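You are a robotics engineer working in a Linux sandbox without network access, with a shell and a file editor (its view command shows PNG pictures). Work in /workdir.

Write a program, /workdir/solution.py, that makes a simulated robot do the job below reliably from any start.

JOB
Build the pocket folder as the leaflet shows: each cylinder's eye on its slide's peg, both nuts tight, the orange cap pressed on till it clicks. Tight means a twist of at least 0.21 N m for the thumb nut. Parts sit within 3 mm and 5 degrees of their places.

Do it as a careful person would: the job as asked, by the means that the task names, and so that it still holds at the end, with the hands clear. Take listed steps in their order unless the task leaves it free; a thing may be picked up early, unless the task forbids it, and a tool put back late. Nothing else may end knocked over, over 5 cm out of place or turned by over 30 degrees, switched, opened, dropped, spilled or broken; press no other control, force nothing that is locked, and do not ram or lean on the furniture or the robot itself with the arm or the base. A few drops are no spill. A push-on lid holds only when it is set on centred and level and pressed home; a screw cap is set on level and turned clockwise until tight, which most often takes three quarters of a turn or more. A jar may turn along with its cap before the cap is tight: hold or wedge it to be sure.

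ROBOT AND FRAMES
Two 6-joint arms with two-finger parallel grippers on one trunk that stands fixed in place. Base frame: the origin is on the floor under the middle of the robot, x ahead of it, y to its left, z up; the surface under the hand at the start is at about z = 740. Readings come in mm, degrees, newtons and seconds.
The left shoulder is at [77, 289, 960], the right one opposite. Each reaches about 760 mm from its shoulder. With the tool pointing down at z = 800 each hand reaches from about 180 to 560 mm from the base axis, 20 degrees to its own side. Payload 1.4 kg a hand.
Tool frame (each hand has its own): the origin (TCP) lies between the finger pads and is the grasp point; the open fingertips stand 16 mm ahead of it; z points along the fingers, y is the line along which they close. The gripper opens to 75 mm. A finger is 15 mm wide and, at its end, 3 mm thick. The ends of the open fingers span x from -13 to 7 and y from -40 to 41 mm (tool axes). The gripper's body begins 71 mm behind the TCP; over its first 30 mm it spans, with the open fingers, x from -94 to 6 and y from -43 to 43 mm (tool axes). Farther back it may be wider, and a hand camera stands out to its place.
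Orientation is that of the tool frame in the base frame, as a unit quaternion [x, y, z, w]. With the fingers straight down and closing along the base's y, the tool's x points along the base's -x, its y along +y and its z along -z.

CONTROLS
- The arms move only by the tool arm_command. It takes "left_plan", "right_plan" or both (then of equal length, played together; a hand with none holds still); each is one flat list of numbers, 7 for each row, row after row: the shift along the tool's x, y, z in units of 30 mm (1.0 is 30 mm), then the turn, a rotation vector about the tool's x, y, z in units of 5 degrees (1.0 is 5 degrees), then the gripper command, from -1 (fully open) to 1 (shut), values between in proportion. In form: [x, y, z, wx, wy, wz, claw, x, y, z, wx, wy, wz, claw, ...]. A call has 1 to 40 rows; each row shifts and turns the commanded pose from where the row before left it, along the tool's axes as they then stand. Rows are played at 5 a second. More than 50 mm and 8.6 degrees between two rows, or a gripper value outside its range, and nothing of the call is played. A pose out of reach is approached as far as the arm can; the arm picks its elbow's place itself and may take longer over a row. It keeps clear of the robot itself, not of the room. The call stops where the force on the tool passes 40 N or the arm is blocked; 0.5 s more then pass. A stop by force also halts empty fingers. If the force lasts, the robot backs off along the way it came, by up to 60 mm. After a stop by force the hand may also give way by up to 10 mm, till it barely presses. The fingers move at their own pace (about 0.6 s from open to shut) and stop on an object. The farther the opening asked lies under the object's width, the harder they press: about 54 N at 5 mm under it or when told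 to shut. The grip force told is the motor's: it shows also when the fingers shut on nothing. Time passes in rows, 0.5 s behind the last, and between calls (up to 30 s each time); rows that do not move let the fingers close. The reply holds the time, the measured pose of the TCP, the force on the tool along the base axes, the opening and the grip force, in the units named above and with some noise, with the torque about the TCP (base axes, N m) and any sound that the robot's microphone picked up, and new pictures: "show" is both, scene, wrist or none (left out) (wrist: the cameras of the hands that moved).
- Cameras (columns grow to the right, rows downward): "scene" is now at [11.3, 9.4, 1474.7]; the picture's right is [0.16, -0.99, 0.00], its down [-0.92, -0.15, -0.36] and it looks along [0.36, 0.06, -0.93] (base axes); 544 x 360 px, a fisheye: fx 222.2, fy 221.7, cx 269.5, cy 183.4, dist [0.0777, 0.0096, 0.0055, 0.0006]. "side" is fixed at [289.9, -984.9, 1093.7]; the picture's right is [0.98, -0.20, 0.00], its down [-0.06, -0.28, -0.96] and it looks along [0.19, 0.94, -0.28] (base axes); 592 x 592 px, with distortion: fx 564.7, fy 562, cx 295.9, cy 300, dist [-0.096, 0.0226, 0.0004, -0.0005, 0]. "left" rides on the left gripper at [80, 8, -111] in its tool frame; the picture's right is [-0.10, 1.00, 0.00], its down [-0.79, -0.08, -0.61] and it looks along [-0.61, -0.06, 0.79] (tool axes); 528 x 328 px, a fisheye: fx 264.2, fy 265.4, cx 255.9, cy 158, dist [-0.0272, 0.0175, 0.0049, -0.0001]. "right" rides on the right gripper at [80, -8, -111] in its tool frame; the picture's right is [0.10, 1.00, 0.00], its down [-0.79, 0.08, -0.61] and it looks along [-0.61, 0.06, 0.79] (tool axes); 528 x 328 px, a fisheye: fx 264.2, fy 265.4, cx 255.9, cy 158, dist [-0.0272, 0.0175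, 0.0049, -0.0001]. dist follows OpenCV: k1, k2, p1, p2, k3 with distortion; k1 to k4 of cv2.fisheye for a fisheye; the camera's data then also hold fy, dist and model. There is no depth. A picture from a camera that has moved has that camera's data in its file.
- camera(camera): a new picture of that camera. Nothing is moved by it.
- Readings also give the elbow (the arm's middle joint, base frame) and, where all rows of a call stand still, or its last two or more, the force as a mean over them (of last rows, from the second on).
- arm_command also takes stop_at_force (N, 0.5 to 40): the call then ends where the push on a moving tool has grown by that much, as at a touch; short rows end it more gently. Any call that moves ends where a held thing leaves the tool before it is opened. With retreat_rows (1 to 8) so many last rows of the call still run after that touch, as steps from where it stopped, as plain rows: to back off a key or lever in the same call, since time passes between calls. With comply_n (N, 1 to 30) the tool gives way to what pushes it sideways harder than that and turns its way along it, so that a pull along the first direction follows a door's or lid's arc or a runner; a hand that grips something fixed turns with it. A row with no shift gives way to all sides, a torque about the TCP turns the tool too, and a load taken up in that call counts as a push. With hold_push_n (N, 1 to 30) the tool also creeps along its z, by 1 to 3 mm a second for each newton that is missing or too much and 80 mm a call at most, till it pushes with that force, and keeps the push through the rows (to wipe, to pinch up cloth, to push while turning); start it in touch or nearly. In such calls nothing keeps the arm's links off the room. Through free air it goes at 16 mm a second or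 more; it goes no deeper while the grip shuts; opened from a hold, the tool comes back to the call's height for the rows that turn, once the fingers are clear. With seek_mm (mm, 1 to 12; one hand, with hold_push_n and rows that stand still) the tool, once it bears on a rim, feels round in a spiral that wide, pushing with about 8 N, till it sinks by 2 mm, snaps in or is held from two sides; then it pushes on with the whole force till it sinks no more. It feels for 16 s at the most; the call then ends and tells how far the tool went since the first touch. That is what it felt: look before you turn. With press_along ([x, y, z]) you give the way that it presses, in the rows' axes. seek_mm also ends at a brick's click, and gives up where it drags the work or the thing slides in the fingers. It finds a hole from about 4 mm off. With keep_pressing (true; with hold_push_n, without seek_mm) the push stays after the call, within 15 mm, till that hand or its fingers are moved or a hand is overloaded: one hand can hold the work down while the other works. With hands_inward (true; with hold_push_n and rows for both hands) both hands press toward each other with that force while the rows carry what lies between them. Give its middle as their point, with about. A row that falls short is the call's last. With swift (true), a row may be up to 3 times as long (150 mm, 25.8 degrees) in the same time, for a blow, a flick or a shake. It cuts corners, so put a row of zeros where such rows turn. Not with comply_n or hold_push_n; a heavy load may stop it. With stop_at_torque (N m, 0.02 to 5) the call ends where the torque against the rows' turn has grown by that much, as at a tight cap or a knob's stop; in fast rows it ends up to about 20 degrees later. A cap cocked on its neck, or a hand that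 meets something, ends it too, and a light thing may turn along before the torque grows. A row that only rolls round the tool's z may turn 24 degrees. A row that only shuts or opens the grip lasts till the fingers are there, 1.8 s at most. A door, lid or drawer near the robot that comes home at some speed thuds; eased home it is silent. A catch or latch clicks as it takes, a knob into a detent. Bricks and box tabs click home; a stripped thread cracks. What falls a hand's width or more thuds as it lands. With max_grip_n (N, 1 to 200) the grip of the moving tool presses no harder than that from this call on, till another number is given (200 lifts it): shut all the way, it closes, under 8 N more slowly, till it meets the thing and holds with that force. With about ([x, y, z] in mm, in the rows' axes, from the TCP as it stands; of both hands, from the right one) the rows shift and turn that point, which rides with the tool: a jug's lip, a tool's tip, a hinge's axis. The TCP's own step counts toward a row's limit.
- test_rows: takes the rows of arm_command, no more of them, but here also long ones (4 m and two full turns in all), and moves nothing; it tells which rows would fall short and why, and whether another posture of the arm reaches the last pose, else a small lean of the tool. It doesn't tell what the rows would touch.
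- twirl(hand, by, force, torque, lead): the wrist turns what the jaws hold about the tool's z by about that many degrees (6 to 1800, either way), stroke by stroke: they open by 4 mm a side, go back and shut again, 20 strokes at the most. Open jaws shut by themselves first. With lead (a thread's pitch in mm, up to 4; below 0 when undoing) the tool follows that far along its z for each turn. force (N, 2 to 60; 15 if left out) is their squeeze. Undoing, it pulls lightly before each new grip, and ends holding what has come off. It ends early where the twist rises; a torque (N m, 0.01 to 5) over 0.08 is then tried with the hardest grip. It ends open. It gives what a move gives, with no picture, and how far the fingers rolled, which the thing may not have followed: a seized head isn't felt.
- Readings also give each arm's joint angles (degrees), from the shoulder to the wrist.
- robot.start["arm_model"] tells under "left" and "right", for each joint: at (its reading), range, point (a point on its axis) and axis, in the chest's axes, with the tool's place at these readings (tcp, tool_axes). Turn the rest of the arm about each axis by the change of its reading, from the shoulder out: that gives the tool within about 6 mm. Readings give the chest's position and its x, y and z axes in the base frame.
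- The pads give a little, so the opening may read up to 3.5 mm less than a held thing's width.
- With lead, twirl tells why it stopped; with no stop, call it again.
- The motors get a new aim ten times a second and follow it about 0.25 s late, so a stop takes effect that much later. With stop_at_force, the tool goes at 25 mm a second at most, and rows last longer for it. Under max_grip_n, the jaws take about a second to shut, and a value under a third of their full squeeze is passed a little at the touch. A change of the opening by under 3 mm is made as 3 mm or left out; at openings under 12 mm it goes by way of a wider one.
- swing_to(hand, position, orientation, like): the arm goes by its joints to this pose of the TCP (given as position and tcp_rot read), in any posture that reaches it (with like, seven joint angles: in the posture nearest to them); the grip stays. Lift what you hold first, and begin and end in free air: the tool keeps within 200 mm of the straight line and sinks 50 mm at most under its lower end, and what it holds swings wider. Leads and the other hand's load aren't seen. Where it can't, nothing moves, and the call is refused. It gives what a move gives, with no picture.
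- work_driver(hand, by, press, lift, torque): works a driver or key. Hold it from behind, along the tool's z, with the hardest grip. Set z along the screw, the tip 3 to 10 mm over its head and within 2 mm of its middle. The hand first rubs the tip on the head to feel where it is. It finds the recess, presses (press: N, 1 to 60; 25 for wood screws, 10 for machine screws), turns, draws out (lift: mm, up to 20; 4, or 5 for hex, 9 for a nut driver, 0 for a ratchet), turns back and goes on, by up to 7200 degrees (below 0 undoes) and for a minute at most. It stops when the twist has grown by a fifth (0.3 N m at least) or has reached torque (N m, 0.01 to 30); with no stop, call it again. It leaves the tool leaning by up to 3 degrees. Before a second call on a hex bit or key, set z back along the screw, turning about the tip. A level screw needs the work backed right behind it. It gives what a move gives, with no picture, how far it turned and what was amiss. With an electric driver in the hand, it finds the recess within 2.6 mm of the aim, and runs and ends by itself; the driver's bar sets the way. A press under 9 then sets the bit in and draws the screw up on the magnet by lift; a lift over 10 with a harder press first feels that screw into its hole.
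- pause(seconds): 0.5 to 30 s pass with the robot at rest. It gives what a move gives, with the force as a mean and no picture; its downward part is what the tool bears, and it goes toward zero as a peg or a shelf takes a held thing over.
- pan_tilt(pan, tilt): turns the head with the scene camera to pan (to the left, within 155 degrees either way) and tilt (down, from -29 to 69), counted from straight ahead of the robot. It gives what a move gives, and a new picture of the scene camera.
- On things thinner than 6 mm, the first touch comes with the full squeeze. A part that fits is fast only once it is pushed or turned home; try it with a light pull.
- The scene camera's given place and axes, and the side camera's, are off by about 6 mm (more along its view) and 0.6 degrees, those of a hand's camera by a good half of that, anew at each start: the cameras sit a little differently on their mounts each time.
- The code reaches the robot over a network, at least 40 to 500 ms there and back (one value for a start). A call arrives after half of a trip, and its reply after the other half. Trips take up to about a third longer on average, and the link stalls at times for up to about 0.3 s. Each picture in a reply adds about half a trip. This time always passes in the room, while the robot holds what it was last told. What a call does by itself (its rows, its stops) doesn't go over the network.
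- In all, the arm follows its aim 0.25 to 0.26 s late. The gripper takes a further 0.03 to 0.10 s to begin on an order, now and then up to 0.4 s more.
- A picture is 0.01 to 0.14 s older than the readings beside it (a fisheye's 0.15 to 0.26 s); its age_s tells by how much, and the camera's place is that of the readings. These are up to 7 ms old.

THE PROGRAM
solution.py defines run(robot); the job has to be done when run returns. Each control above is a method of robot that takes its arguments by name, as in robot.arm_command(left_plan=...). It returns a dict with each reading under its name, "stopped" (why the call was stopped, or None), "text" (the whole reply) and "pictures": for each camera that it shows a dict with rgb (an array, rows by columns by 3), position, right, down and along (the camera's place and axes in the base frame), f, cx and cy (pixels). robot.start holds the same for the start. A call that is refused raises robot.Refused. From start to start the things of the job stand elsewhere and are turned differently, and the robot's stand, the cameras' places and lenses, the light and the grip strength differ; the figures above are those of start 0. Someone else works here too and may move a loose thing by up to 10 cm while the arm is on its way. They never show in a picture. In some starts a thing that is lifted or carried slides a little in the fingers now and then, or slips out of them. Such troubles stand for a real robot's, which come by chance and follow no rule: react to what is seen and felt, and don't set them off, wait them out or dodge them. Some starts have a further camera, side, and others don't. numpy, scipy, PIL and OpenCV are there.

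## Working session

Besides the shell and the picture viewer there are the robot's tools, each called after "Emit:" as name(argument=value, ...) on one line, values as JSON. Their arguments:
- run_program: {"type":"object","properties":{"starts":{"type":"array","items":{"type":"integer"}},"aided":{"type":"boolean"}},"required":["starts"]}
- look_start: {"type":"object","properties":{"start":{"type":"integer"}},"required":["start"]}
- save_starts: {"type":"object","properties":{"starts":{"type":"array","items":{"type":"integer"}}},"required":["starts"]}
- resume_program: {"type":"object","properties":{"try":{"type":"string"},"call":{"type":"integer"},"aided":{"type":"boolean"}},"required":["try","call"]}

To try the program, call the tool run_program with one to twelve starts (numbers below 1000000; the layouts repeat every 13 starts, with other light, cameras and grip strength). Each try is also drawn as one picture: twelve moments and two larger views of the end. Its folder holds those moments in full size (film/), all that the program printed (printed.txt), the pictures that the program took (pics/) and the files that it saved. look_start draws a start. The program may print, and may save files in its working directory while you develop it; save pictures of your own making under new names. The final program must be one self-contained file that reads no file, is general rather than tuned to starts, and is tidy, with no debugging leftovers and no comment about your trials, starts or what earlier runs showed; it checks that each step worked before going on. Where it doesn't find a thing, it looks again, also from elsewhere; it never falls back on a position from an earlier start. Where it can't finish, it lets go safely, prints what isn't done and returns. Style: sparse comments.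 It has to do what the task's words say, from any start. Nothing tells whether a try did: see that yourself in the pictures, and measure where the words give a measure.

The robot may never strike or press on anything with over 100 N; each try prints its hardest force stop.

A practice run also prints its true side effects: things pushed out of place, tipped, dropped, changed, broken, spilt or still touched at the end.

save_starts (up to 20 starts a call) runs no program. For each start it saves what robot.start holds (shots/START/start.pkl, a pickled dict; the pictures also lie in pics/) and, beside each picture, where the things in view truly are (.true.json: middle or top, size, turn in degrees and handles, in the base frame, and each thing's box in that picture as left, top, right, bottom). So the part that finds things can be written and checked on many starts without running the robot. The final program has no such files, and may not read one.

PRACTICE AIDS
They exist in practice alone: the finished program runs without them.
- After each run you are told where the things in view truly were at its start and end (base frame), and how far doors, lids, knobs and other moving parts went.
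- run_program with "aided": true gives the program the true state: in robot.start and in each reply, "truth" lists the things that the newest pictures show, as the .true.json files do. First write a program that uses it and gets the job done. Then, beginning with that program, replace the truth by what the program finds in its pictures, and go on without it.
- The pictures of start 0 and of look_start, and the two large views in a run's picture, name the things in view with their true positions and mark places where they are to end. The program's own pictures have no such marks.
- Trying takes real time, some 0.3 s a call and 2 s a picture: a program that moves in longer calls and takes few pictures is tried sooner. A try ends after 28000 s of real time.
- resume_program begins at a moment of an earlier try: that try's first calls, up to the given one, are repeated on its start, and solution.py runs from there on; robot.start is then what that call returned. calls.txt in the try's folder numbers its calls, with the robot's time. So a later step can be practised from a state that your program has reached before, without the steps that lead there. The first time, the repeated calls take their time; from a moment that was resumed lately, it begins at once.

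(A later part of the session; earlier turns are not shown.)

```bash
cd /workdir && cat src/c_view.py src/d_find.py
```

```text
# ---------------------------------------------------------------- pictures

class View:
    """A fisheye picture. pose is the best estimate of the camera's place."""

    def __init__(self, picture):
        self.data, self.rgb = picture, picture["rgb"]
        u, _, v = np.linalg.svd(np.array([picture["right"], picture["down"], picture["along"]]).T)
        self.pose = shift(*picture["position"])
        self.pose[:3, :3] = u @ v
        self.soft = cv2.GaussianBlur(self.rgb.astype(np.float32), (0, 0), 0.6)
        self.tones = self.soft @ np.array([[0.3, 0.59, 0.11], [0.6, -0.6, 0], [-0.2, -0.3, 0.5]], np.float32).T
        self.focal = np.array([picture["f"], picture["fy"]])
        self.centre = np.array([picture["cx"], picture["cy"]])
        self.grid = np.mgrid[:self.rgb.shape[1], :self.rgb.shape[0]].T.astype(float)
        self.free = norm((self.grid - self.centre) / self.focal, axis=2) < 1.07
        self.chamfers = None

    def bend(self, angle):
        return angle * np.polyval(list(self.data["dist"])[::-1] + [1], angle * angle)

    def project(self, P):
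        r = np.hypot(P[..., :1], P[..., 1:2]) + 1e-9
        return P[..., :2] / r * self.bend(np.arctan2(r, P[..., 2:])) * self.focal + self.centre

    def pixels(self, points):
        return self.project(carry(inv(self.pose), points))

    def rays(self, uv):
        d = (uv - self.centre) / self.focal
        angles = np.linspace(0, 1.7, 400)
        angle = np.interp(norm(d, axis=-1, keepdims=True), self.bend(angles), angles)
        return np.concatenate([unit(d) * np.sin(angle), np.cos(angle)], -1) @ self.pose[:3, :3].T

    def ground(self, uv, z):
        ray, eye = self.rays(uv), self.pose[:3, 3]
        return eye + ray * (z - eye[2]) / np.minimum(ray[..., 2:], -1e-3)

    def shows(self, uv):
        height, width = self.free.shape
        u, v = np.moveaxis(np.round(uv).astype(int), -1, 0)
        inside = (u > 2) & (u < width - 3) & (v > 2) & (v < height - 3)
        return inside & self.free[np.clip(v, 0, height - 1), np.clip(u, 0, width - 1)]

    def share(self, thing):
        return self.shows(self.pixels(carry(thing.pose, thing.shape.cloud))).mean()

    def silhouette(self, thing, paints=None):
        mask = np.zeros(self.free.shape, np.uint8)
        for corners, paint in zip(thing.shape.corners, thing.shape.paints):
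            if paints is None or paint in paints:
                steps = np.linspace(0, 1, 5)[:, None, None, None] if len(corners) < 12 else np.zeros((1, 1, 1, 1))
                P = carry(inv(self.pose) @ thing.pose, (corners + steps * (corners[:, None] - corners)).reshape(-1, 3))
                P = P[P[:, 2] > -0.1 * norm(P, axis=1)]
                if len(P) > 2:
                    cv2.fillConvexPoly(mask, cv2.convexHull(np.round(self.project(P) * 8).astype(np.int32)), 1, shift=3)
        return mask > 0

    def outline(self, thing, others):
        """The thing's visible edge points: own frame, pixels, normals, weights and pixel gradients."""
        T = inv(self.pose) @ thing.pose
        eye = inv(T)[:3, 3]
        P, tangent = thing.shape.contour(eye)
        keep = np.flatnonzero(self.shows(self.project(carry(T, P))))
        keep = keep[~thing.shape.hides(eye, P[keep], -0.15)]
        for other in others:
            if other is not thing and len(keep):
                A = inv(other.pose) @ thing.pose
                keep = keep[~other.shape.hides(carry(A, eye[None])[0], carry(A, P[keep]), -0.3)]
        P, tangent = P[keep], tangent[keep]
        uv = self.project(carry(T, P))
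        slopes = np.stack([self.project(carry(T, P + 0.1 * e)) - uv for e in np.eye(3)], -1) * 10
        run = np.einsum("pij,pj->pi", slopes, tangent)
        return P, uv, unit(run[:, ::-1] * [1, -1]), np.minimum(norm(run, axis=1), 1.3), slopes

    def search(self, uv, normal, reach):
        """Offset along each normal of the likeliest edge, and how clear it is."""
        steps = np.arange(-reach - 1, reach + 1.01, 0.5)
        profile = 0
        for aside in -0.8, 0, 0.8:
            Q = (uv + aside * normal[:, ::-1] * [1, -1])[:, None] + normal[:, None] * steps[:, None]
            profile = profile + cv2.remap(self.tones, Q.astype(np.float32), None, cv2.INTER_CUBIC, None, cv2.BORDER_REPLICATE) / 3
        g = norm(profile[:, 2:] - profile[:, :-2], axis=2)
        before, here, after = g[:, :-2], g[:, 1:-1], g[:, 2:]
        peak = (here >= before) & (here > after) & (here > 3)
        offset = peak * (steps[2:-2] + 0.25 * (before - after) / np.minimum(before - 2 * here + after, -1e-6))
        score = peak * np.minimum(here, 25) * np.exp(-1.1 * (offset / reach) ** 2)
        best = np.arange(len(uv)), score.argmax(1)
        return offset[best], np.minimum(here[best] / 12, 1) * peak[best]

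    def chamfer(self):
        if self.chamfers is None:
            gx, gy = cv2.Sobel(self.tones, cv2.CV_32F, 1, 0) / 8, cv2.Sobel(self.tones, cv2.CV_32F, 0, 1) / 8
            a, b, c = (gx * gx).sum(2), (gx * gy).sum(2), (gy * gy).sum(2)
            angle, size = np.arctan2(2 * b, a - c) / 2, 10 * np.sqrt(a + c)
            edges = cv2.Canny((size * np.cos(angle)).astype(np.int16), (size * np.sin(angle)).astype(np.int16), 30, 50, L2gradient=True)
            gaps = [(edges == 0) | (np.abs(np.sin(angle - k * np.pi / 8)) > 0.36) for k in range(8)]
            self.chamfers = np.array([cv2.distanceTransform(g.astype(np.uint8), cv2.DIST_L2, 3) for g in gaps])
        return self.chamfers


def motion_slopes(P, slopes):
    """Pixel shift of each point for a twist of its frame."""
    return np.concatenate([slopes, np.radians(np.cross(P[:, None], slopes))], -1)


def anneal(view, uv, normal, weight, J, cov, rng, count=500):
    """Random search for the twist that lays an outline on the picture's edges."""
    pick = rng.permutation(len(uv))[:300]
    uv, normal, weight = uv[pick], normal[pick], weight[pick]
    root = np.linalg.cholesky(cov + 1e-9 * np.eye(6))
    J = J[pick] @ root
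    spread = np.sqrt((J * J).sum((1, 2)).mean())
    if spread < 1.5:
        return np.zeros(6)
    chamfers = np.where(view.free, view.chamfer(), -1)
    chamfers[:, [0, -1]] = chamfers[:, :, [0, -1]] = -1
    height, width = view.free.shape
    way = np.round(bearing(normal) / 22.5).astype(int) % 8
    Z = rng.normal(size=(3 * count, 6)) * rng.uniform(0, 1.5, (3 * count, 1))
    for level in range(9):
        Q = uv + 0.5 + (Z @ J.reshape(-1, 6).T).reshape(len(Z), -1, 2)
        d = chamfers[way, np.clip(Q[..., 1], 0, height - 1).astype(int), np.clip(Q[..., 0], 0, width - 1).astype(int)]
        misses = np.where(d < 0, 0.6, np.minimum(d / max(min(spread / 2, 10) * 0.75 ** level, 2.5), 1))
        best = Z[np.argsort(misses @ weight / weight.sum() + 0.004 * (Z * Z).sum(1))[:count // 20]]
        scatter = 0.3 * np.cov(best.T) + np.eye(6) * (0.25 * 0.7 ** level) ** 2
        Z = np.vstack([best, best[rng.integers(len(best), size=count)] + rng.multivariate_normal(np.zeros(6), scatter, count)])
    return root @ best[0]


def frame_change(T):
    """Takes a twist in the frame T to the same motion in the frame that T is given in."""
    R = T[:3, :3]
    return np.block([[R, np.radians(np.cross(T[:3, 3], R.T).T)], [np.zeros((3, 3)), R]])


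def sigmas(*values):
    return np.diag(np.square(np.array(values, float)))


def fit(view, camera_cov, fixed, loose, others=(), held=None):
    """Moves the camera and the loose things (thing: covariance) till their outlines meet the picture.

    The held thing rides with the camera. Returns the covariances and each thing's edge support.
    """
    rng = np.random.default_rng(0)
    things = list(fixed) + list(loose)
    scene = things + [t for t in others if t not in things]
    start = [view.pose] + [inv(view.pose) @ t.pose if t is held else t.pose for t in loose]
    prior = inv(block_diag(camera_cov, *loose.values()) + 1e-8 * np.eye(6 * len(start)))
    x = np.zeros((len(start), 6))

    def trace(chosen):
        view.pose = start[0] @ twist(x[0])
        for k, t in enumerate(loose, 1):
            t.pose = (view.pose if t is held else np.eye(4)) @ start[k] @ twist(x[k])
        rows = []
        for t in chosen:
            P, uv, normal, weight, slopes = view.outline(t, scene)
            own, J = motion_slopes(P, slopes), np.zeros((len(P), 2, len(x), 6))
            if t is not held:
                J[:, :, 0] = -own @ frame_change(inv(t.pose) @ view.pose)
            if t in loose:
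                J[:, :, 1 + list(loose).index(t)] = own
            rows.append((uv, normal, weight, J, np.full(len(P), things.index(t))))
        return [np.concatenate(column) for column in zip(*rows)]

    if fixed:
        for share in 1, 0.1:
            uv, normal, weight, J, _ = trace(fixed)
            if weight.sum() > 40:
                x[0] += anneal(view, uv, normal, weight, J[:, :, 0], camera_cov * share, rng)
    for k, t in enumerate(loose, 1):
        uv, normal, weight, J, _ = trace([t])
        if weight.sum() > 6:
            x[k] += anneal(view, uv, normal, weight, J[:, :, k], loose[t], rng, 250)
    for reach in 4, 3, 2, 2:
        uv, normal, weight, J, owner = trace(things)
        if len(uv) == 0:
            return inv(prior), {t: (0.0, 0.0) for t in things}
        A = np.einsum("pi,pij->pj", normal, J.reshape(len(J), 2, -1))
        offset, clear = view.search(uv, normal, reach)
        step = np.zeros(x.size)
        for _ in range(5):
            w = 2 * clear * weight / (1 + (3 * (offset - A @ step) / reach) ** 2)
            information = A.T @ (A * w[:, None]) + prior
            step = np.linalg.solve(information, A.T @ (w * offset) - prior @ x.ravel())
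        x += step.reshape(-1, 6)
    trace(things[:1])
    good = weight * (clear > 0) * (np.abs(offset - A @ step) < 1)
    seen = [weight[owner == k].sum() for k in range(len(things))]
    return inv(information), {t: (good[owner == k].sum() / (seen[k] + 2), seen[k]) for k, t in enumerate(things)}


# ---------------------------------------------------------------- finding things

FAMILIES = {"blue": ["cylinder"], "brass": ["long slide", "short slide"], "red": ["bar"], "orange": ["cap"],
            "grey": ["template"], "black": ["nut"], "white": ["sleeve"]}
TABLE_TINT = np.array([0.9, 1.0, 0.93], np.float32)


def grown(mask, pixels):
    return cv2.dilate(mask.astype(np.uint8), np.ones((2 * pixels + 1,) * 2)) > 0


def flat_doubt(thing, mm, degrees):
    return sigmas(mm, mm, 0, 0, 0, 0 if thing.kind in ROUND else degrees)


def level_at(plate, place):
    return DECK if (np.abs(carry(inv(plate.pose), place[None])[0, :2]) < PLATE_HALF).all() else TABLE


def find_plate(view):
    xs, ys = np.arange(200, 900, 4.0), np.arange(-700, 700, 4.0)
    uv = view.pixels(np.stack(np.broadcast_arrays(xs[:, None], ys[None], DECK), -1))
    colours, shown = cv2.remap(view.soft, uv.astype(np.float32), None, cv2.INTER_LINEAR) + 1, view.shows(uv)
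    r, g, b = np.moveaxis(colours / np.median(colours[shown], axis=0), -1, 0)
    bluish = shown & (b > 1.1 * g) & (b > 1.06 * r) & (b > 0.5) & (r > 0.35)
    u, v = np.mgrid[-60:61, -60:61] * 4.0
    best = 0.4, None
    for yaw in range(-45, 46, 3):
        a, b = np.abs(carry(turn(2, -yaw), np.stack([u, v, 0 * u], -1))[..., :2]).transpose(2, 0, 1)
        inner, outer = (a < 131) & (b < 185), (a < 151) & (b < 205)
        score = cv2.filter2D(bluish.astype(np.float32), -1, (2.0 * inner - outer) / inner.sum())
        i, j = np.unravel_index(score.argmax(), score.shape)
        if score[i, j] > best[0]:
            best = score[i, j], Thing("plate", planar(xs[i], ys[j], DECK, yaw))
    if best[1] and fit(view, sigmas(0, 0, 0, 0.5, 0.5, 0.5), [], {best[1]: sigmas(6, 6, 0, 0, 0, 2)})[1][best[1]][0] > 0.55:
        return best[1]


def find_leaflet(view, plate):
    best = 0.4, None
    for x in 170, 230:
        for y in range(-240, 241, 60):
            leaflet = Thing("leaflet", plate.pose @ shift(x, y, TABLE - DECK))
            support = fit(view, sigmas(0, 0, 0, 0.1, 0.1, 0.1), [], {leaflet: sigmas(25, 30, 0, 0, 0, 8)})[1][leaflet][0]
            if support > best[0]:
                best = support, leaflet
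    return best[1]


def paint_masks(view, plate, known):
    """The pixels of each paint, and those where a loose part could show."""
    ground = view.ground(view.grid, TABLE)
    x, y = ground[..., 0], np.abs(ground[..., 1])
    free = view.free & (x > 100) & (x < 950) & (y < 800) & (norm(ground - view.pose[:3, 3], axis=2) < 800)
    for thing in known + [BODY]:
        free &= ~grown(view.silhouette(thing), 1)
    deck = view.silhouette(plate)
    free &= ~grown(view.silhouette(plate, ("",)), 1)
    bare = free & ~deck & (x < 800) & (y < 600)
    if bare.sum() < 3000:
        return {}, free
    colours = cv2.GaussianBlur(view.soft, (0, 0), 0.7) / np.median(view.soft[bare], axis=0) * TABLE_TINT
    r, g, b = np.moveaxis(colours, -1, 0)
    warm, hue = (r - b > 0.16 * r) & (r > 0.93 * g) & (r > 0.3), (g - b) / np.maximum(r - b, 0.01)
    blue = (b - r > 0.3 * b) & (b > 0.3) & (b > g)
    black = (np.maximum(r, b) < 0.58) & ~warm & ~blue
    white = (np.abs(2 * g - r - b) < 0.09 * g) & (np.abs(r - b) < 0.08 * g) & ~black
    masks = {"blue": blue, "brass": warm & (hue > 0.58), "orange": warm & (hue > 0.27) & (hue < 0.58),
             "red": warm & (hue < 0.27), "black": black, "white": white, "grey": black | white}
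    return {paint: mask & free for paint, mask in masks.items()}, free


def overlap(seen, blob, free):
    return (seen & blob).sum() / ((seen & free | blob).sum() + 0.25 * (seen & ~free).sum())


def match(view, thing, paints, blob, free):
    """Slides the thing till its painted silhouette is centred on the blob; returns their overlap."""
    target = view.ground(np.argwhere(blob).mean(0)[::-1], thing.middle[2])
    thing.pose = shift(*target - thing.middle) @ thing.pose
    for _ in range(4):
        seen = view.silhouette(thing, paints)
        moments = cv2.moments((seen & free).view(np.uint8))
        if moments["m00"] == 0:
            return 0.0
        miss = target - view.ground(np.array([moments["m10"], moments["m01"]]) / moments["m00"], target[2])
        if norm(miss) < 1.5:
            break
        thing.pose = shift(*miss) @ thing.pose
    return overlap(seen, blob, free)


def gauged(view, part, scene):
    """The part itself, or the slide of the other length if the blade's outer ends say so."""
    if "slide" in part.kind:
        P, uv, normal, weight, _ = view.outline(Thing("long slide", part.pose), [t for t in scene if t is not part])
        outer = np.abs(P[:, 1]) > 31
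        if weight[outer].sum() > 10:
            offset, clear = view.search(uv[outer], normal[outer], 3)
            share = np.average(clear * (np.abs(offset) < 1.5), weights=weight[outer])
            kind = "long slide" if share > 0.7 else "short slide" if share < 0.25 else part.kind
            if kind != part.kind:
                return Thing(kind, part.pose, quality=part.quality)
    return part


def explain(view, blob, free, kinds, paints, level, scene):
    """The part that best accounts for a blob."""
    guesses = []
    for kind in kinds:
        things = [Thing(kind, planar(0, 0, level, yaw)) for yaw in range(0, 1 if kind in ROUND else 180 if kind == "bar" else 360, 10)]
        overlaps = np.array([match(view, t, paints, blob, free) for t in things])
        peaks = (overlaps >= np.roll(overlaps, 1)) & (overlaps >= np.roll(overlaps, -1)) & (overlaps > 0.45)
        guesses += [(overlaps[i], things[i]) for i in np.flatnonzero(peaks)]
    things = [thing for _, thing in sorted(guesses, key=lambda guess: -guess[0])[:4]]
    for thing in things:
        support, weight = fit(view, np.zeros((6, 6)), [], {thing: flat_doubt(thing, 3, 5)}, scene)[1][thing]
        thing.quality = support * overlap(view.silhouette(thing, paints), blob, free) * view.share(thing) * weight / (weight + 8)
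    return max(things, key=lambda t: t.quality, default=None)


def spot(view, plate, known):
    """The parts that the picture shows besides the known things."""
    masks, free = paint_masks(view, plate, known)
    bare = ~np.any(list(masks.values()), axis=0)
    found = []
    for paint, kinds in FAMILIES.items() if masks else ():
        mask = cv2.morphologyEx((masks[paint] & free).astype(np.uint8), cv2.MORPH_CLOSE, np.ones((3, 3)))
        count, labels, stats, centres = cv2.connectedComponentsWithStats(cv2.morphologyEx(mask, cv2.MORPH_OPEN, np.ones((2, 2))))
        for k in np.flatnonzero(stats[1:, cv2.CC_STAT_AREA] > 25) + 1:
            place, blob = view.ground(centres[k], TABLE + 8), labels == k
            area = blob.sum() * (norm(place - view.pose[:3, 3]) / view.focal[0] / SHAPES[kinds[0]].radius) ** 2
            ring = grown(blob, 6) & ~grown(blob, 3) & free
            if 0.12 < area < 4.5 and bare[ring].sum() > 0.6 * ring.sum():
                paints = ("white", "black") if paint == "grey" else (paint,)
                thing = explain(view, blob, free, kinds, paints, level_at(plate, place), known + [plate])
                if thing and thing.quality > 0.25:
                    found.append(gauged(view, thing, known))
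                    free = free & ~grown(view.silhouette(found[-1]), 1)
    return found
```

```bash
cd /workdir && cat src/e_arm.py src/f_plan.py
```

```text
# ---------------------------------------------------------------- arms

WEIGHT = {"template": 3.2, "long slide": 1.5, "short slide": 1.2, "cylinder": 0.8, "sleeve": 0, "bar": 1.4, "nut": 0, "cap": 0}
PAD, SIGHT = np.array([2.0, 0, 11]), np.array([-0.61, 0, 0.79])


class Arm:
    """One arm: its readings, a filter for where it truly is, and moves that allow for friction."""

    # Filter state: joint offsets, sag, backlash, local joint error, base error, tool error, local shift.
    SPREAD = np.r_[[2.5] * 6, 0, 0.1, 0.15, 0.7, 0.7, 0, [0.3] * 6, [0.2] * 6,
                   12, 12, 10, 0.5, 0.5, 0, 0.7, 0.7, 0.7, 0.3, 0.3, 0.3, [0.5] * 3]
    LOCAL = np.r_[18:24, 36:39]
    # Friction holds a joint while its aim lies within BAND of it. WAY is the direction in which it arrives.
    BAND = np.array([0.4, 1.6, 0.85, 0.9, 0.75, 0.6])
    WAY = np.array([1, 1, 1, -1, 1, 1])
    BACK_OFF = np.array([0.7, 2.0, 1.0, 1.5, 1.4, 1.4])
    SHOULDER = np.eye(6)[1]
    STIFFNESS = np.radians([80, 80, 80, 10, 10, 10])

    def __init__(self, robot, name):
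        self.robot, self.name, self.side = robot, name, SIDE[name]
        self.x, self.cov = np.zeros(39), sigmas(*self.SPREAD)
        self.slack, self.bias = np.zeros(6), np.array([0, -0.3, -0.2, 0, 0, 0])
        self.q, self.grip, self.mount, self.held, self.synced, self.clicked = None, -1.0, None, None, False, False
        self.read(robot.start)
        self.aim = self.q

    def read(self, reply):
        self.reply = reply
        self.reading = shift(*reply[self.name + "_position"])
        self.reading[:3, :3] = Rotation.from_quat(reply[self.name + "_tcp_rot"]).as_matrix()
        self.opening, self.torque = reply[self.name + "_grip_width"], reply[self.name + "_ft_torque"]
        self.clicked |= bool(re.search(r"heard:.*(snap|click)", reply.get("text", "")))
        q = np.delete(reply[self.name + "_joint angles"], 2)
        errors = untwist(inv(self.reading) @ forward(self.side, q + np.vstack([np.zeros(6), np.eye(6) * 0.01])))
        errors /= [0.08, 0.08, 0.08, 0.04, 0.04, 0.04]
        J = (errors[1:] - errors[0]).T / 0.01
        q = q - np.linalg.solve(J.T @ J + np.eye(6) / 0.035 ** 2, J.T @ errors[0])
        if self.q is not None:
            keep = np.ones(39)
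            keep[self.LOCAL] = np.exp(-(norm(q - self.q) + 0.1) / 40)
            self.x = self.x * keep
            self.cov = self.cov * np.outer(keep, keep) + np.diag((1 - keep ** 2) * self.SPREAD ** 2)
        self.q = q

    def load(self, q, own=1.0, push=0.0):
        """Torques of the arm's own weight and of the held part, less those of a downward push, in N m."""
        shoulder, elbow, fourth, wrist, tool = links(self.side, q)
        at = [T[..., :3, 3] for T in (shoulder, elbow, fourth, wrist)] + [(tool @ [-44, 0, -96, 1])[..., :3]]
        weights = [(14.7, (at[0] + at[1]) / 2), (9.8, (at[1] + at[2]) / 2), (4.4, at[2]), (3.9, at[3]), (6.9, at[4])]
        weights = [(own * w, c) for w, c in weights]
        weights.append(((WEIGHT[self.held.kind] if self.held else 0) - push, (tool @ np.r_[PAD, 1])[..., :3]))
        axes = [shoulder[..., :3, 1]] * 3 + [wrist[..., :3, 0] * self.side, tool[..., :3, 2] * -self.side]
        torques = np.zeros(np.shape(q))
        for j, (axis, pivot, first) in enumerate(zip(axes, at[:4] + [wrist[..., :3, 3]], (0, 1, 3, 4, 5))):
            torques[..., j + 1] = sum(w * (np.cross(c - pivot, -UP) * axis).sum(-1) for w, c in weights[first:]) / 1000
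        return torques

    def idle(self, q, push=0.0):
        """The aim that leaves the joints in the middle of their friction while the tool pushes down."""
        return q + self.bias - self.load(q, 0, push) / self.STIFFNESS

    def errors(self, q, slack, x):
        base = shift(60, 300 * self.side, 960)
        joints = x[..., :6] + x[..., 6:12] * self.load(q) + x[..., 12:18] * slack + x[..., 18:24]
        return joints, shift(*x[..., 36:].T) @ base @ twist(x[..., 24:30]) @ inv(base), twist(x[..., 30:36])

    def place_of(self, q, slack, x=None):
        joints, base, tool = self.errors(q, slack, self.x if x is None else x)
        return base @ forward(self.side, q + joints) @ tool

    @property
    def pose(self):
        return self.place_of(self.q, self.slack)

    def joints_for(self, T, slack=0):
        _, base, tool = self.errors(self.q, slack, self.x)
        q = true = inverse(self.side, inv(base) @ T @ inv(tool))
        for _ in range(2):
            q = true - self.errors(q, slack, self.x)[0]
        return q

    def camera_slopes(self):
        cameras = self.place_of(self.q, self.slack, self.x + np.vstack([np.zeros(39), np.eye(39) * 0.01])) @ self.mount
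        return cameras[0], untwist(inv(cameras[0]) @ cameras[1:]).T / 0.01

    def learn(self, camera, camera_cov):
        """Takes over what a picture told about the camera's place."""
        for final in False, False, True:
            guess, H = self.camera_slopes()
            gain = self.cov @ H.T @ inv(H @ self.cov @ H.T + 1e-8 * np.eye(6))
            self.x = self.x + gain @ untwist(inv(guess) @ camera)
            if final:
                self.cov = self.cov - gain @ (H @ self.cov @ H.T - camera_cov) @ gain.T
                self.cov = (self.cov + self.cov.T) / 2

    def swing(self, T):
        """Goes by the joints to a pose, which also makes the commanded pose known."""
        aim = self.joints_for(T)
        goal = forward(self.side, aim)
        before = self.q
        self.call("swing_to", hand=self.name, position=goal[:3, 3].tolist(), like=np.insert(aim, 2, 0).tolist(),
                  orientation=Rotation.from_matrix(goal[:3, :3]).as_quat().tolist())
        self.aim, self.slack, self.synced = aim, np.clip((self.q - before) / 2, -1, 1), True

    def call(self, control, **options):
        try:
            self.read(getattr(self.robot, control)(**options))
        except self.robot.Refused as refusal:
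            raise Trouble("the %s arm refused a move (%s)" % (self.name, refusal))
        return self.reply

    def play(self, aims, pace=1.0, still=1, **options):
        """Commands the joints along straight pieces through the given aims."""
        path = [self.aim]
        for aim in np.clip(aims, LOW + [1, 1, 3, 1, 1, 1], HIGH - 1):
            poses = forward(self.side, np.linspace(path[-1], aim, 9))
            rates = norm(untwist(inv(poses[:-1]) @ poses[1:]).reshape(8, 2, 3), axis=2) * 8 / [32, 6]
            count = max(rates.max(), np.abs(aim - path[-1]).max() / 8) / pace
            path += list(np.linspace(path[-1], aim, int(count) + 2)[1:])
        path = np.array(path + [path[-1]] * still)
        poses = forward(self.side, path)
        steps = untwist(inv(poses[:-1]) @ poses[1:]) / [30, 30, 30, 5, 5, 5]
        rows = np.c_[steps, np.full(len(steps), self.grip)]
        model = self.q
        for aim in path:
            moved = np.clip(0, aim - self.idle(model) - self.BAND, aim - self.idle(model) + self.BAND)
            model, self.slack = model + moved, np.clip(self.slack + moved * 3, -1, 1)
        for first in range(0, len(rows), 40):
            reply = self.call("arm_command", **{self.name + "_plan": rows[first:first + 40].ravel().tolist()}, **options)
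            if reply["stopped"] or any(float(mm) > 3 for mm in re.findall(r"short by ([\d.]+) mm", reply["text"])):
                self.aim, self.synced = self.q, False
                raise Trouble("the %s arm fell short: %s" % (self.name, reply["stopped"] or "out of reach"))
        self.aim = path[-1]

    def reachable(self, T):
        q = self.joints_for(T, self.WAY)
        if (q < LOW + [1, 1, 6, 1, 1, 1]).any() or (q > HIGH - 1).any():
            raise Trouble("a pose is out of the %s arm's reach" % self.name)
        return q

    def aims(self, path, push=0.0):
        """The aims that draw the joints along a path against their friction."""
        pull, last, aims = np.clip(self.aim - self.idle(self.q, push), -self.BAND, self.BAND), self.q, []
        for q in path:
            moving = np.abs(q - last) > 0.2
            pull, last = np.where(moving, self.BAND * np.sign(q - last), pull), np.where(moving, q, last)
            aims.append(self.idle(q, push) + pull)
        return aims

    def move(self, T, via=()):
        self.play(self.aims(list(via) + [self.reachable(T)]), still=2)

    def line(self, start, T):
        count = int(norm(T[:3, 3] - start[:3, 3]) / 6) + 1
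        poses = start @ twist(untwist(inv(start) @ T) * np.arange(1, count + 1)[:, None] / count)
        return self.reachable(poses) + self.joints_for(start, self.slack) - self.joints_for(start, self.WAY)

    def glide(self, T, **options):
        """Goes to a pose with the tool in a straight line."""
        self.play(self.aims(self.line(self.pose, T)), 0.5, **options)

    def rise(self, height):
        try:
            path = self.line(self.pose, shift(z=height) @ self.pose)
        except Trouble:
            path = [self.raised(self.q, height)]
        self.play(self.aims(path), 0.5)

    def raised(self, q, height):
        """The joints after a turn of the shoulder alone that lifts the tool by so much."""
        z = forward(self.side, np.array([q, q - self.SHOULDER]))[:, 2, 3]
        return q - self.SHOULDER * height / (z[1] - z[0])

    def arrive(self, q, gain):
        """Backs every joint off and comes down on q, so that friction and backlash repeat."""
        aim, back = self.idle(q) + self.WAY * self.BAND, self.WAY * self.BACK_OFF
        start = aim - back - 2 * self.WAY * self.BAND
        ramp = [np.where(self.SHOULDER, *shares) for shares in ((1, 0.7), (0.65, 0.25), (0.3, 0), (0, 0))]
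        self.play([np.where(self.SHOULDER, start, self.aim), start, start] + [aim - back * share for share in ramp], 1.4)
        self.bias = self.bias + gain * np.clip(q - self.q, -1.5, 1.5)

    def hover(self, T):
        for attempt in range(3):
            self.arrive(self.reachable(T), 0.5 if attempt else 0.9)
            if norm((self.pose - T)[:2, 3]) < 2:
                return

    def landing(self, T):
        """The joints at which a turn of the shoulder alone brings the tool to the height of the pose."""
        return self.raised(self.q, (T - self.pose)[2, 3])

    def landing_miss(self, T, points):
        return norm((carry(self.place_of(self.landing(T), self.slack), points) - carry(T, points))[:, :2], axis=1).max()

    def poise(self, T, height, points, tolerance):
        """Hovers so that the shoulder alone will land the points (tool frame) where the pose has them."""
        for attempt in range(12):
            self.arrive(self.raised(self.reachable(T), height), 0.35)
            dbg('    poise', round(self.landing_miss(T, points), 2), self.raised(self.reachable(T), height) - self.q)  #D
            if self.landing_miss(T, points) < tolerance * (1 + attempt / 8):
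                return

    def dip(self, depth):
        """Lowers the tool by the shoulder alone; tells whether it got so far."""
        goal, z = self.raised(self.q, -depth), self.pose[2, 3] - depth
        for extra in 0, 0.3, 0.6:
            self.play([self.idle(goal) + self.BAND * [0.4, 1, 0.6, 0.3, 0.4, 0.4] + extra * self.SHOULDER], 0.2)
            if self.pose[2, 3] < z + 1.5:
                return True
        return False

    def press(self, force):
        """Bears straight down on what the tool touches."""
        self.play([self.idle(self.q, force) + self.BAND * [0, 1, 0.6, 0, 0, 0]], 0.3)

    def wiggle(self, force, size):
        """Eases off and bears down again while the wrist strains to and fro."""
        idle, phase = self.idle(self.q), np.linspace(0, np.pi, 25)[:, None]
        bearing_down = self.idle(self.q, force) + self.BAND * [0, 1, 0.6, 0, 0, 0] - idle
        self.play(idle + bearing_down * (0.2 - 0.8 * np.cos(phase)) + np.sin(phase * [0, 0, 0, 10, 8, 6]) * size)

    def relax(self):
        self.play([self.idle(self.q)])

    def open(self, opening):
        self.grip = float(np.clip(1 - opening / 37.5, -1, 1))
        self.play([self.aim], still=1)

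    def shut(self, force=200):
        self.grip = 1.0
        self.play([self.aim], still=2, max_grip_n=force)

    def let_go(self, opening):
        self.relax()
        self.open(opening)
        self.rise(40)

    def picture(self):
        """A picture with the hand masked out, and the doubt about the camera's place."""
        view = View(self.robot.camera(camera=self.name)["pictures"][self.name])
        if self.mount is None:
            fingers = Thing("fingers", self.reading, finger_outline(self.opening))
            fit(view, sigmas(2, 2, 4.5, 0.3, 0.3, 0.3), [fingers], {})
            self.mount = inv(self.reading) @ view.pose
        view.pose, H = self.camera_slopes()
        hand = Thing("hand", self.pose, hand_shape(self.side, self.opening + 1))
        view.free &= ~grown(view.silhouette(hand, ("finger", "body")), 2)
        return view, H @ self.cov @ H.T

    def faces(self, thing):
        to = thing.middle - (self.pose @ [80, 0, -111, 1])[:3]
        return norm(to) < 480 and unit(to) @ self.pose[:3, :3] @ SIGHT > 0.45

    def slip_doubt(self, scale):
        """How far the held thing may have moved between the pads, in its own frame."""
        fall, depth = np.r_[self.pose[2, :3], 0, 0, 0] * scale, np.r_[SIGHT, 0, 0, 0] * (self.held.kind not in ROUND)
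        change = frame_change(inv(self.hold) @ shift(*PAD))
        return change @ (sigmas(0.1, 0.4, 0.1, 0.6, 0.5 + scale, 0.6) + np.outer(fall, fall) + np.outer(depth, depth)) @ change.T


# ---------------------------------------------------------------- grasps and routes

ALL_ROUND = tuple(range(0, 360, 10))
# Where to pinch: x, y, height of the fingertips' lowest corner, headings, width, cost.
SITES = {
    "template": [(0, y, 6, (90, 270), 15, abs(y + 5) / 15) for y in (-20, -5, 10)],
    "slide": [(x, 0, 7.5, (0, 180), 21.5, abs(x) / 15) for x in (-4, 6)] + [(5.25, 0, 5.5, (90, 270), 42.3, 0)],
    "cylinder": [(x, 0, z, (0, 180), 29.6, abs(x - 16) / 20 + z / 30) for x in (6, 16, 26) for z in (8, 16)]
    + [(16.55, -y * k, 5, (90 * k,), 39.7, y / 2) for y in (13, 15) for k in (1, -1)],
    "sleeve": [(0, 0, z, ALL_ROUND, 18, z / 30) for z in (7, 13)],
    "bar": [(x, 0, 2, (0, 180), 23.8, abs(x) / 15) for x in (-30, -15, 0, 15, 30)],
    "nut": [(0, 0, z, ALL_ROUND, 27.2, z / 30) for z in (3.5, 7)],
    "cap": [(0, 0, z, ALL_ROUND, 19.6, z / 30) for z in (7, 13)],
}
LEANS = np.arange(-15, 56, 5.0)
SPOTS = np.array([planar(x, y, TABLE, yaw) for x in range(270, 600, 35) for y in range(-480, 481, 40) for yaw in range(0, 360, 20)])


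def robot_body():
    s = Shape(20.0)
    s.box(-100, 162, -600, 600, 700, 850, sharp=False)
    for y in 300, -300:
        s.tube((60, y, 850), (60, y, 1010), 72)
    return Thing("robot", np.eye(4), s.finish())


BODY = robot_body()


def outward(arm, place):
    return (place - [60, 300 * arm.side, 0]) * [1, 1, 0]


def pinch(x, y, low, heading, lean):
    drop = 5 * np.cos(np.radians(lean)) + 5 * np.abs(np.sin(np.radians(lean)))
    return shift(x, y, low + drop) @ pointing(heading, lean) @ shift(*-PAD)


@cache
def grasps(kind):
    """Tool poses in the part's frame, with their widths and costs."""
    rows = np.array([(x, y, low, heading, lean, width, cost + (lean / 30) ** 2)
                     for x, y, low, headings, width, cost in SITES[kind.split()[-1]] for heading in headings for lean in LEANS])
    part = [Thing(kind, np.eye(4))]
    rows = rows[[all(clearance(Thing("hand", pinch(*row[:5]), hand_shape(1.0, row[5] + gap)), part, 4.0) > 2 for gap in (14, 26)) for row in rows]]
    return pinch(*rows.T[:5]), rows[:, 5], rows[:, 6]


def strain(q, elbow):
    """The cost of a posture; infinite where the joints have no room left to correct."""
    room = np.minimum(q - LOW, np.minimum(HIGH, [180, 180, 156, 180, 180, 180]) - q)
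    cost = (np.maximum(1 - room / 25, 0) ** 2).sum(-1) * 2 + (np.maximum(60 - q[..., 2], 0) / 12) ** 2
    return np.where((room.min(-1) < 6) | (q[..., 2] < elbow), np.inf, cost)


def reach_cost(arm, poses, rise, elbow=30):
    return np.maximum(strain(arm.joints_for(poses), elbow), strain(arm.joints_for(shift(z=rise) @ poses), elbow))


def hand_room(arm, pose, opening, obstacles, rises=(0,), floor=1.0):
    hand = Thing("hand", pose, hand_shape(arm.side, opening))
    if carry(pose, hand.shape.cloud)[:, 2].min() < TABLE + floor:
        return 0.0
    return min(clearance(hand.at(shift(z=rise) @ pose), obstacles + [BODY]) for rise in rises)


def room_cost(arm, pose, opening, obstacles, least, floor=1.0):
    room = hand_room(arm, pose, opening, obstacles, (0, 12, 25), floor)
    return np.inf if room < least else 4 / room


def cheapest(costs, extra):
    """The index with the least sum of a known cost and one that is dear to work out."""
    best = np.inf, None
    for i in np.argsort(costs, axis=None):
        if costs.flat[i] >= best[0]:
            break
        index = np.unravel_index(i, costs.shape)
        best = min(best, (costs.flat[i] + extra(*index), index), key=lambda pair: pair[0])
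    return best


def free_spot(part, scene, hands):
    """The cost and pose of a clear place for the part where each (arm, grasp, width) can hold it."""
    costs = sum(reach_cost(arm, SPOTS @ grasp, 30) for arm, grasp, _ in hands) + norm(SPOTS[:, :3, 3] - part.pose[:3, 3], axis=1) / 300

    def room(k):
        if clearance(part.at(SPOTS[k]), scene + [BODY], 25.0) < 22:
            return np.inf
        return sum(room_cost(arm, SPOTS[k] @ grasp, width + 14, scene, 6, -2) for arm, grasp, width in hands)

    cost, best = cheapest(costs, room)
    return cost, best and SPOTS[best]


def hooks(part, out):
    """The points of the part's upper rims that face outward, with the cost of dragging it by each."""
    edges = part.shape.edges
    points, sides = carry(part.pose, edges[:, :3]), (edges[:, 6:9] + edges[:, 9:] - UP) @ part.pose[:3, :3].T
    upper = (np.maximum(edges[:, 8], edges[:, 11]) > 0.9) & (edges[:, 2] > 8) & (sides @ out > 0.6)
    offsets = points - part.middle
    costs = np.abs(np.cross(offsets, out)[:, 2]) / 4 + 6 * (1 - sides @ out) + np.maximum(-offsets @ out, 0) / 2 + edges[:, 2] / 10
    best = []
    for i in np.argsort(costs):
        if upper[i] and all(norm(points[i] - points[j]) > 6 for j in best):
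            best.append(i)
    return zip(points[best[:8]], costs[best[:8]])


def plan_drag(arms, part, scene):
    """An arm, an opening, a pose with the back of the lower finger over the part's far rim, and a free shift inward."""
    arm = min(arms, key=lambda arm: norm(outward(arm, part.middle)))
    out = unit(outward(arm, part.middle))
    touches = []
    for point, cost in hooks(part, out):
        for over, aside, lean, k, opening in product((6, 3, -5), (0, 15, -15), range(40, 71, 5), (1, -1), (0, 30, 60)):
            back = 2, k * (opening / 2 + 2.8 + max(over, 0) / 6), 16 - max(over, 0)
            T = shift(*point + min(over, 0) * out) @ pointing(bearing(out) + aside, lean, 90 * k) @ shift(*-np.array(back))
            touches.append((T, opening, cost + (6 - over) + (lean / 25) ** 2 + abs(aside) / 10 - opening / 60))
    poses, openings, costs = map(np.array, zip(*touches))
    drags = np.array([(turn(2, angle) @ np.r_[-length * out, 1])[:3] for angle in range(-30, 31, 15) for length in (20, 40, 60)])
    least = min(6, clearance(part, scene) - 1)
    ways = [[shift(*drag * share) for share in np.linspace(1, 0, int(norm(drag) / 10), endpoint=False)] for drag in drags]
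    free = [all(clearance(part.at(step @ part.pose), scene + [BODY]) > least for step in way) for way in ways]
    drag_costs = np.where(free, 200 / -(drags @ out) + np.abs(np.cross(drags, out)[:, 2]) / 10, np.inf)

    @cache
    def start_room(i):
        return room_cost(arm, poses[i], openings[i], scene + [part.at(shift(z=-5) @ part.pose)], 3, 8)

    def room(i, k):
        if start_room(i) == np.inf:
            return np.inf
        return start_room(i) + max(room_cost(arm, shift(z=-5) @ step @ poses[i], openings[i], scene, 2) for step in ways[k]) * 3

    _, best = cheapest((costs + reach_cost(arm, poses, 30, 22))[:, None] + drag_costs, room)
    if not best:
        raise Trouble("the %s is out of reach" % part.kind)
    return arm, openings[best[0]], poses[best[0]], drags[best[1]]


def route(arm, goal, obstacles, opening=None):
    """Joint waypoints to the goal, raised at the shoulder as far as the hand and its load need."""
    start, end = arm.q, arm.joints_for(goal)
    hand = Thing("hand", None, hand_shape(arm.side, max(arm.opening, opening or 0)))
    loads = [(hand, np.eye(4))] + ([(arm.held, arm.hold)] if arm.held else [])

    def room(q):
        T = arm.place_of(q, 0)
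        bodies = [t.at(T @ offset) for t, offset in loads]
        return min(min(clearance(b, obstacles + [BODY], 20.0), carry(b.pose, b.shape.cloud)[:, 2].min() - TABLE) for b in bodies)

    rooms = room(start), room(end)
    for lift, fold in (0, 0), (3, 0), (6, 0), (10, 0), (15, 0), (22, 0), (25, 15), (35, 30):
        change = np.array([0, -lift, fold, 0, 0, 0])
        path = [start, start + change, end + change, end] if lift else [start, end]
        samples = np.vstack([np.linspace(a, b, int(np.abs(b - a).max() / 2) + 2) for a, b in zip(path, path[1:])])
        places = arm.place_of(samples, 0)[:, :3, 3]
        needs = np.minimum(19, np.minimum(rooms[0] + norm(places - places[0], axis=1) / 8, rooms[1] + norm(places - places[-1], axis=1) / 8) - 3)
        if all(room(q) > need for q, need in zip(samples, needs)):
            return path[1:-1]
    raise Trouble("no free way for the %s arm" % arm.name)
```

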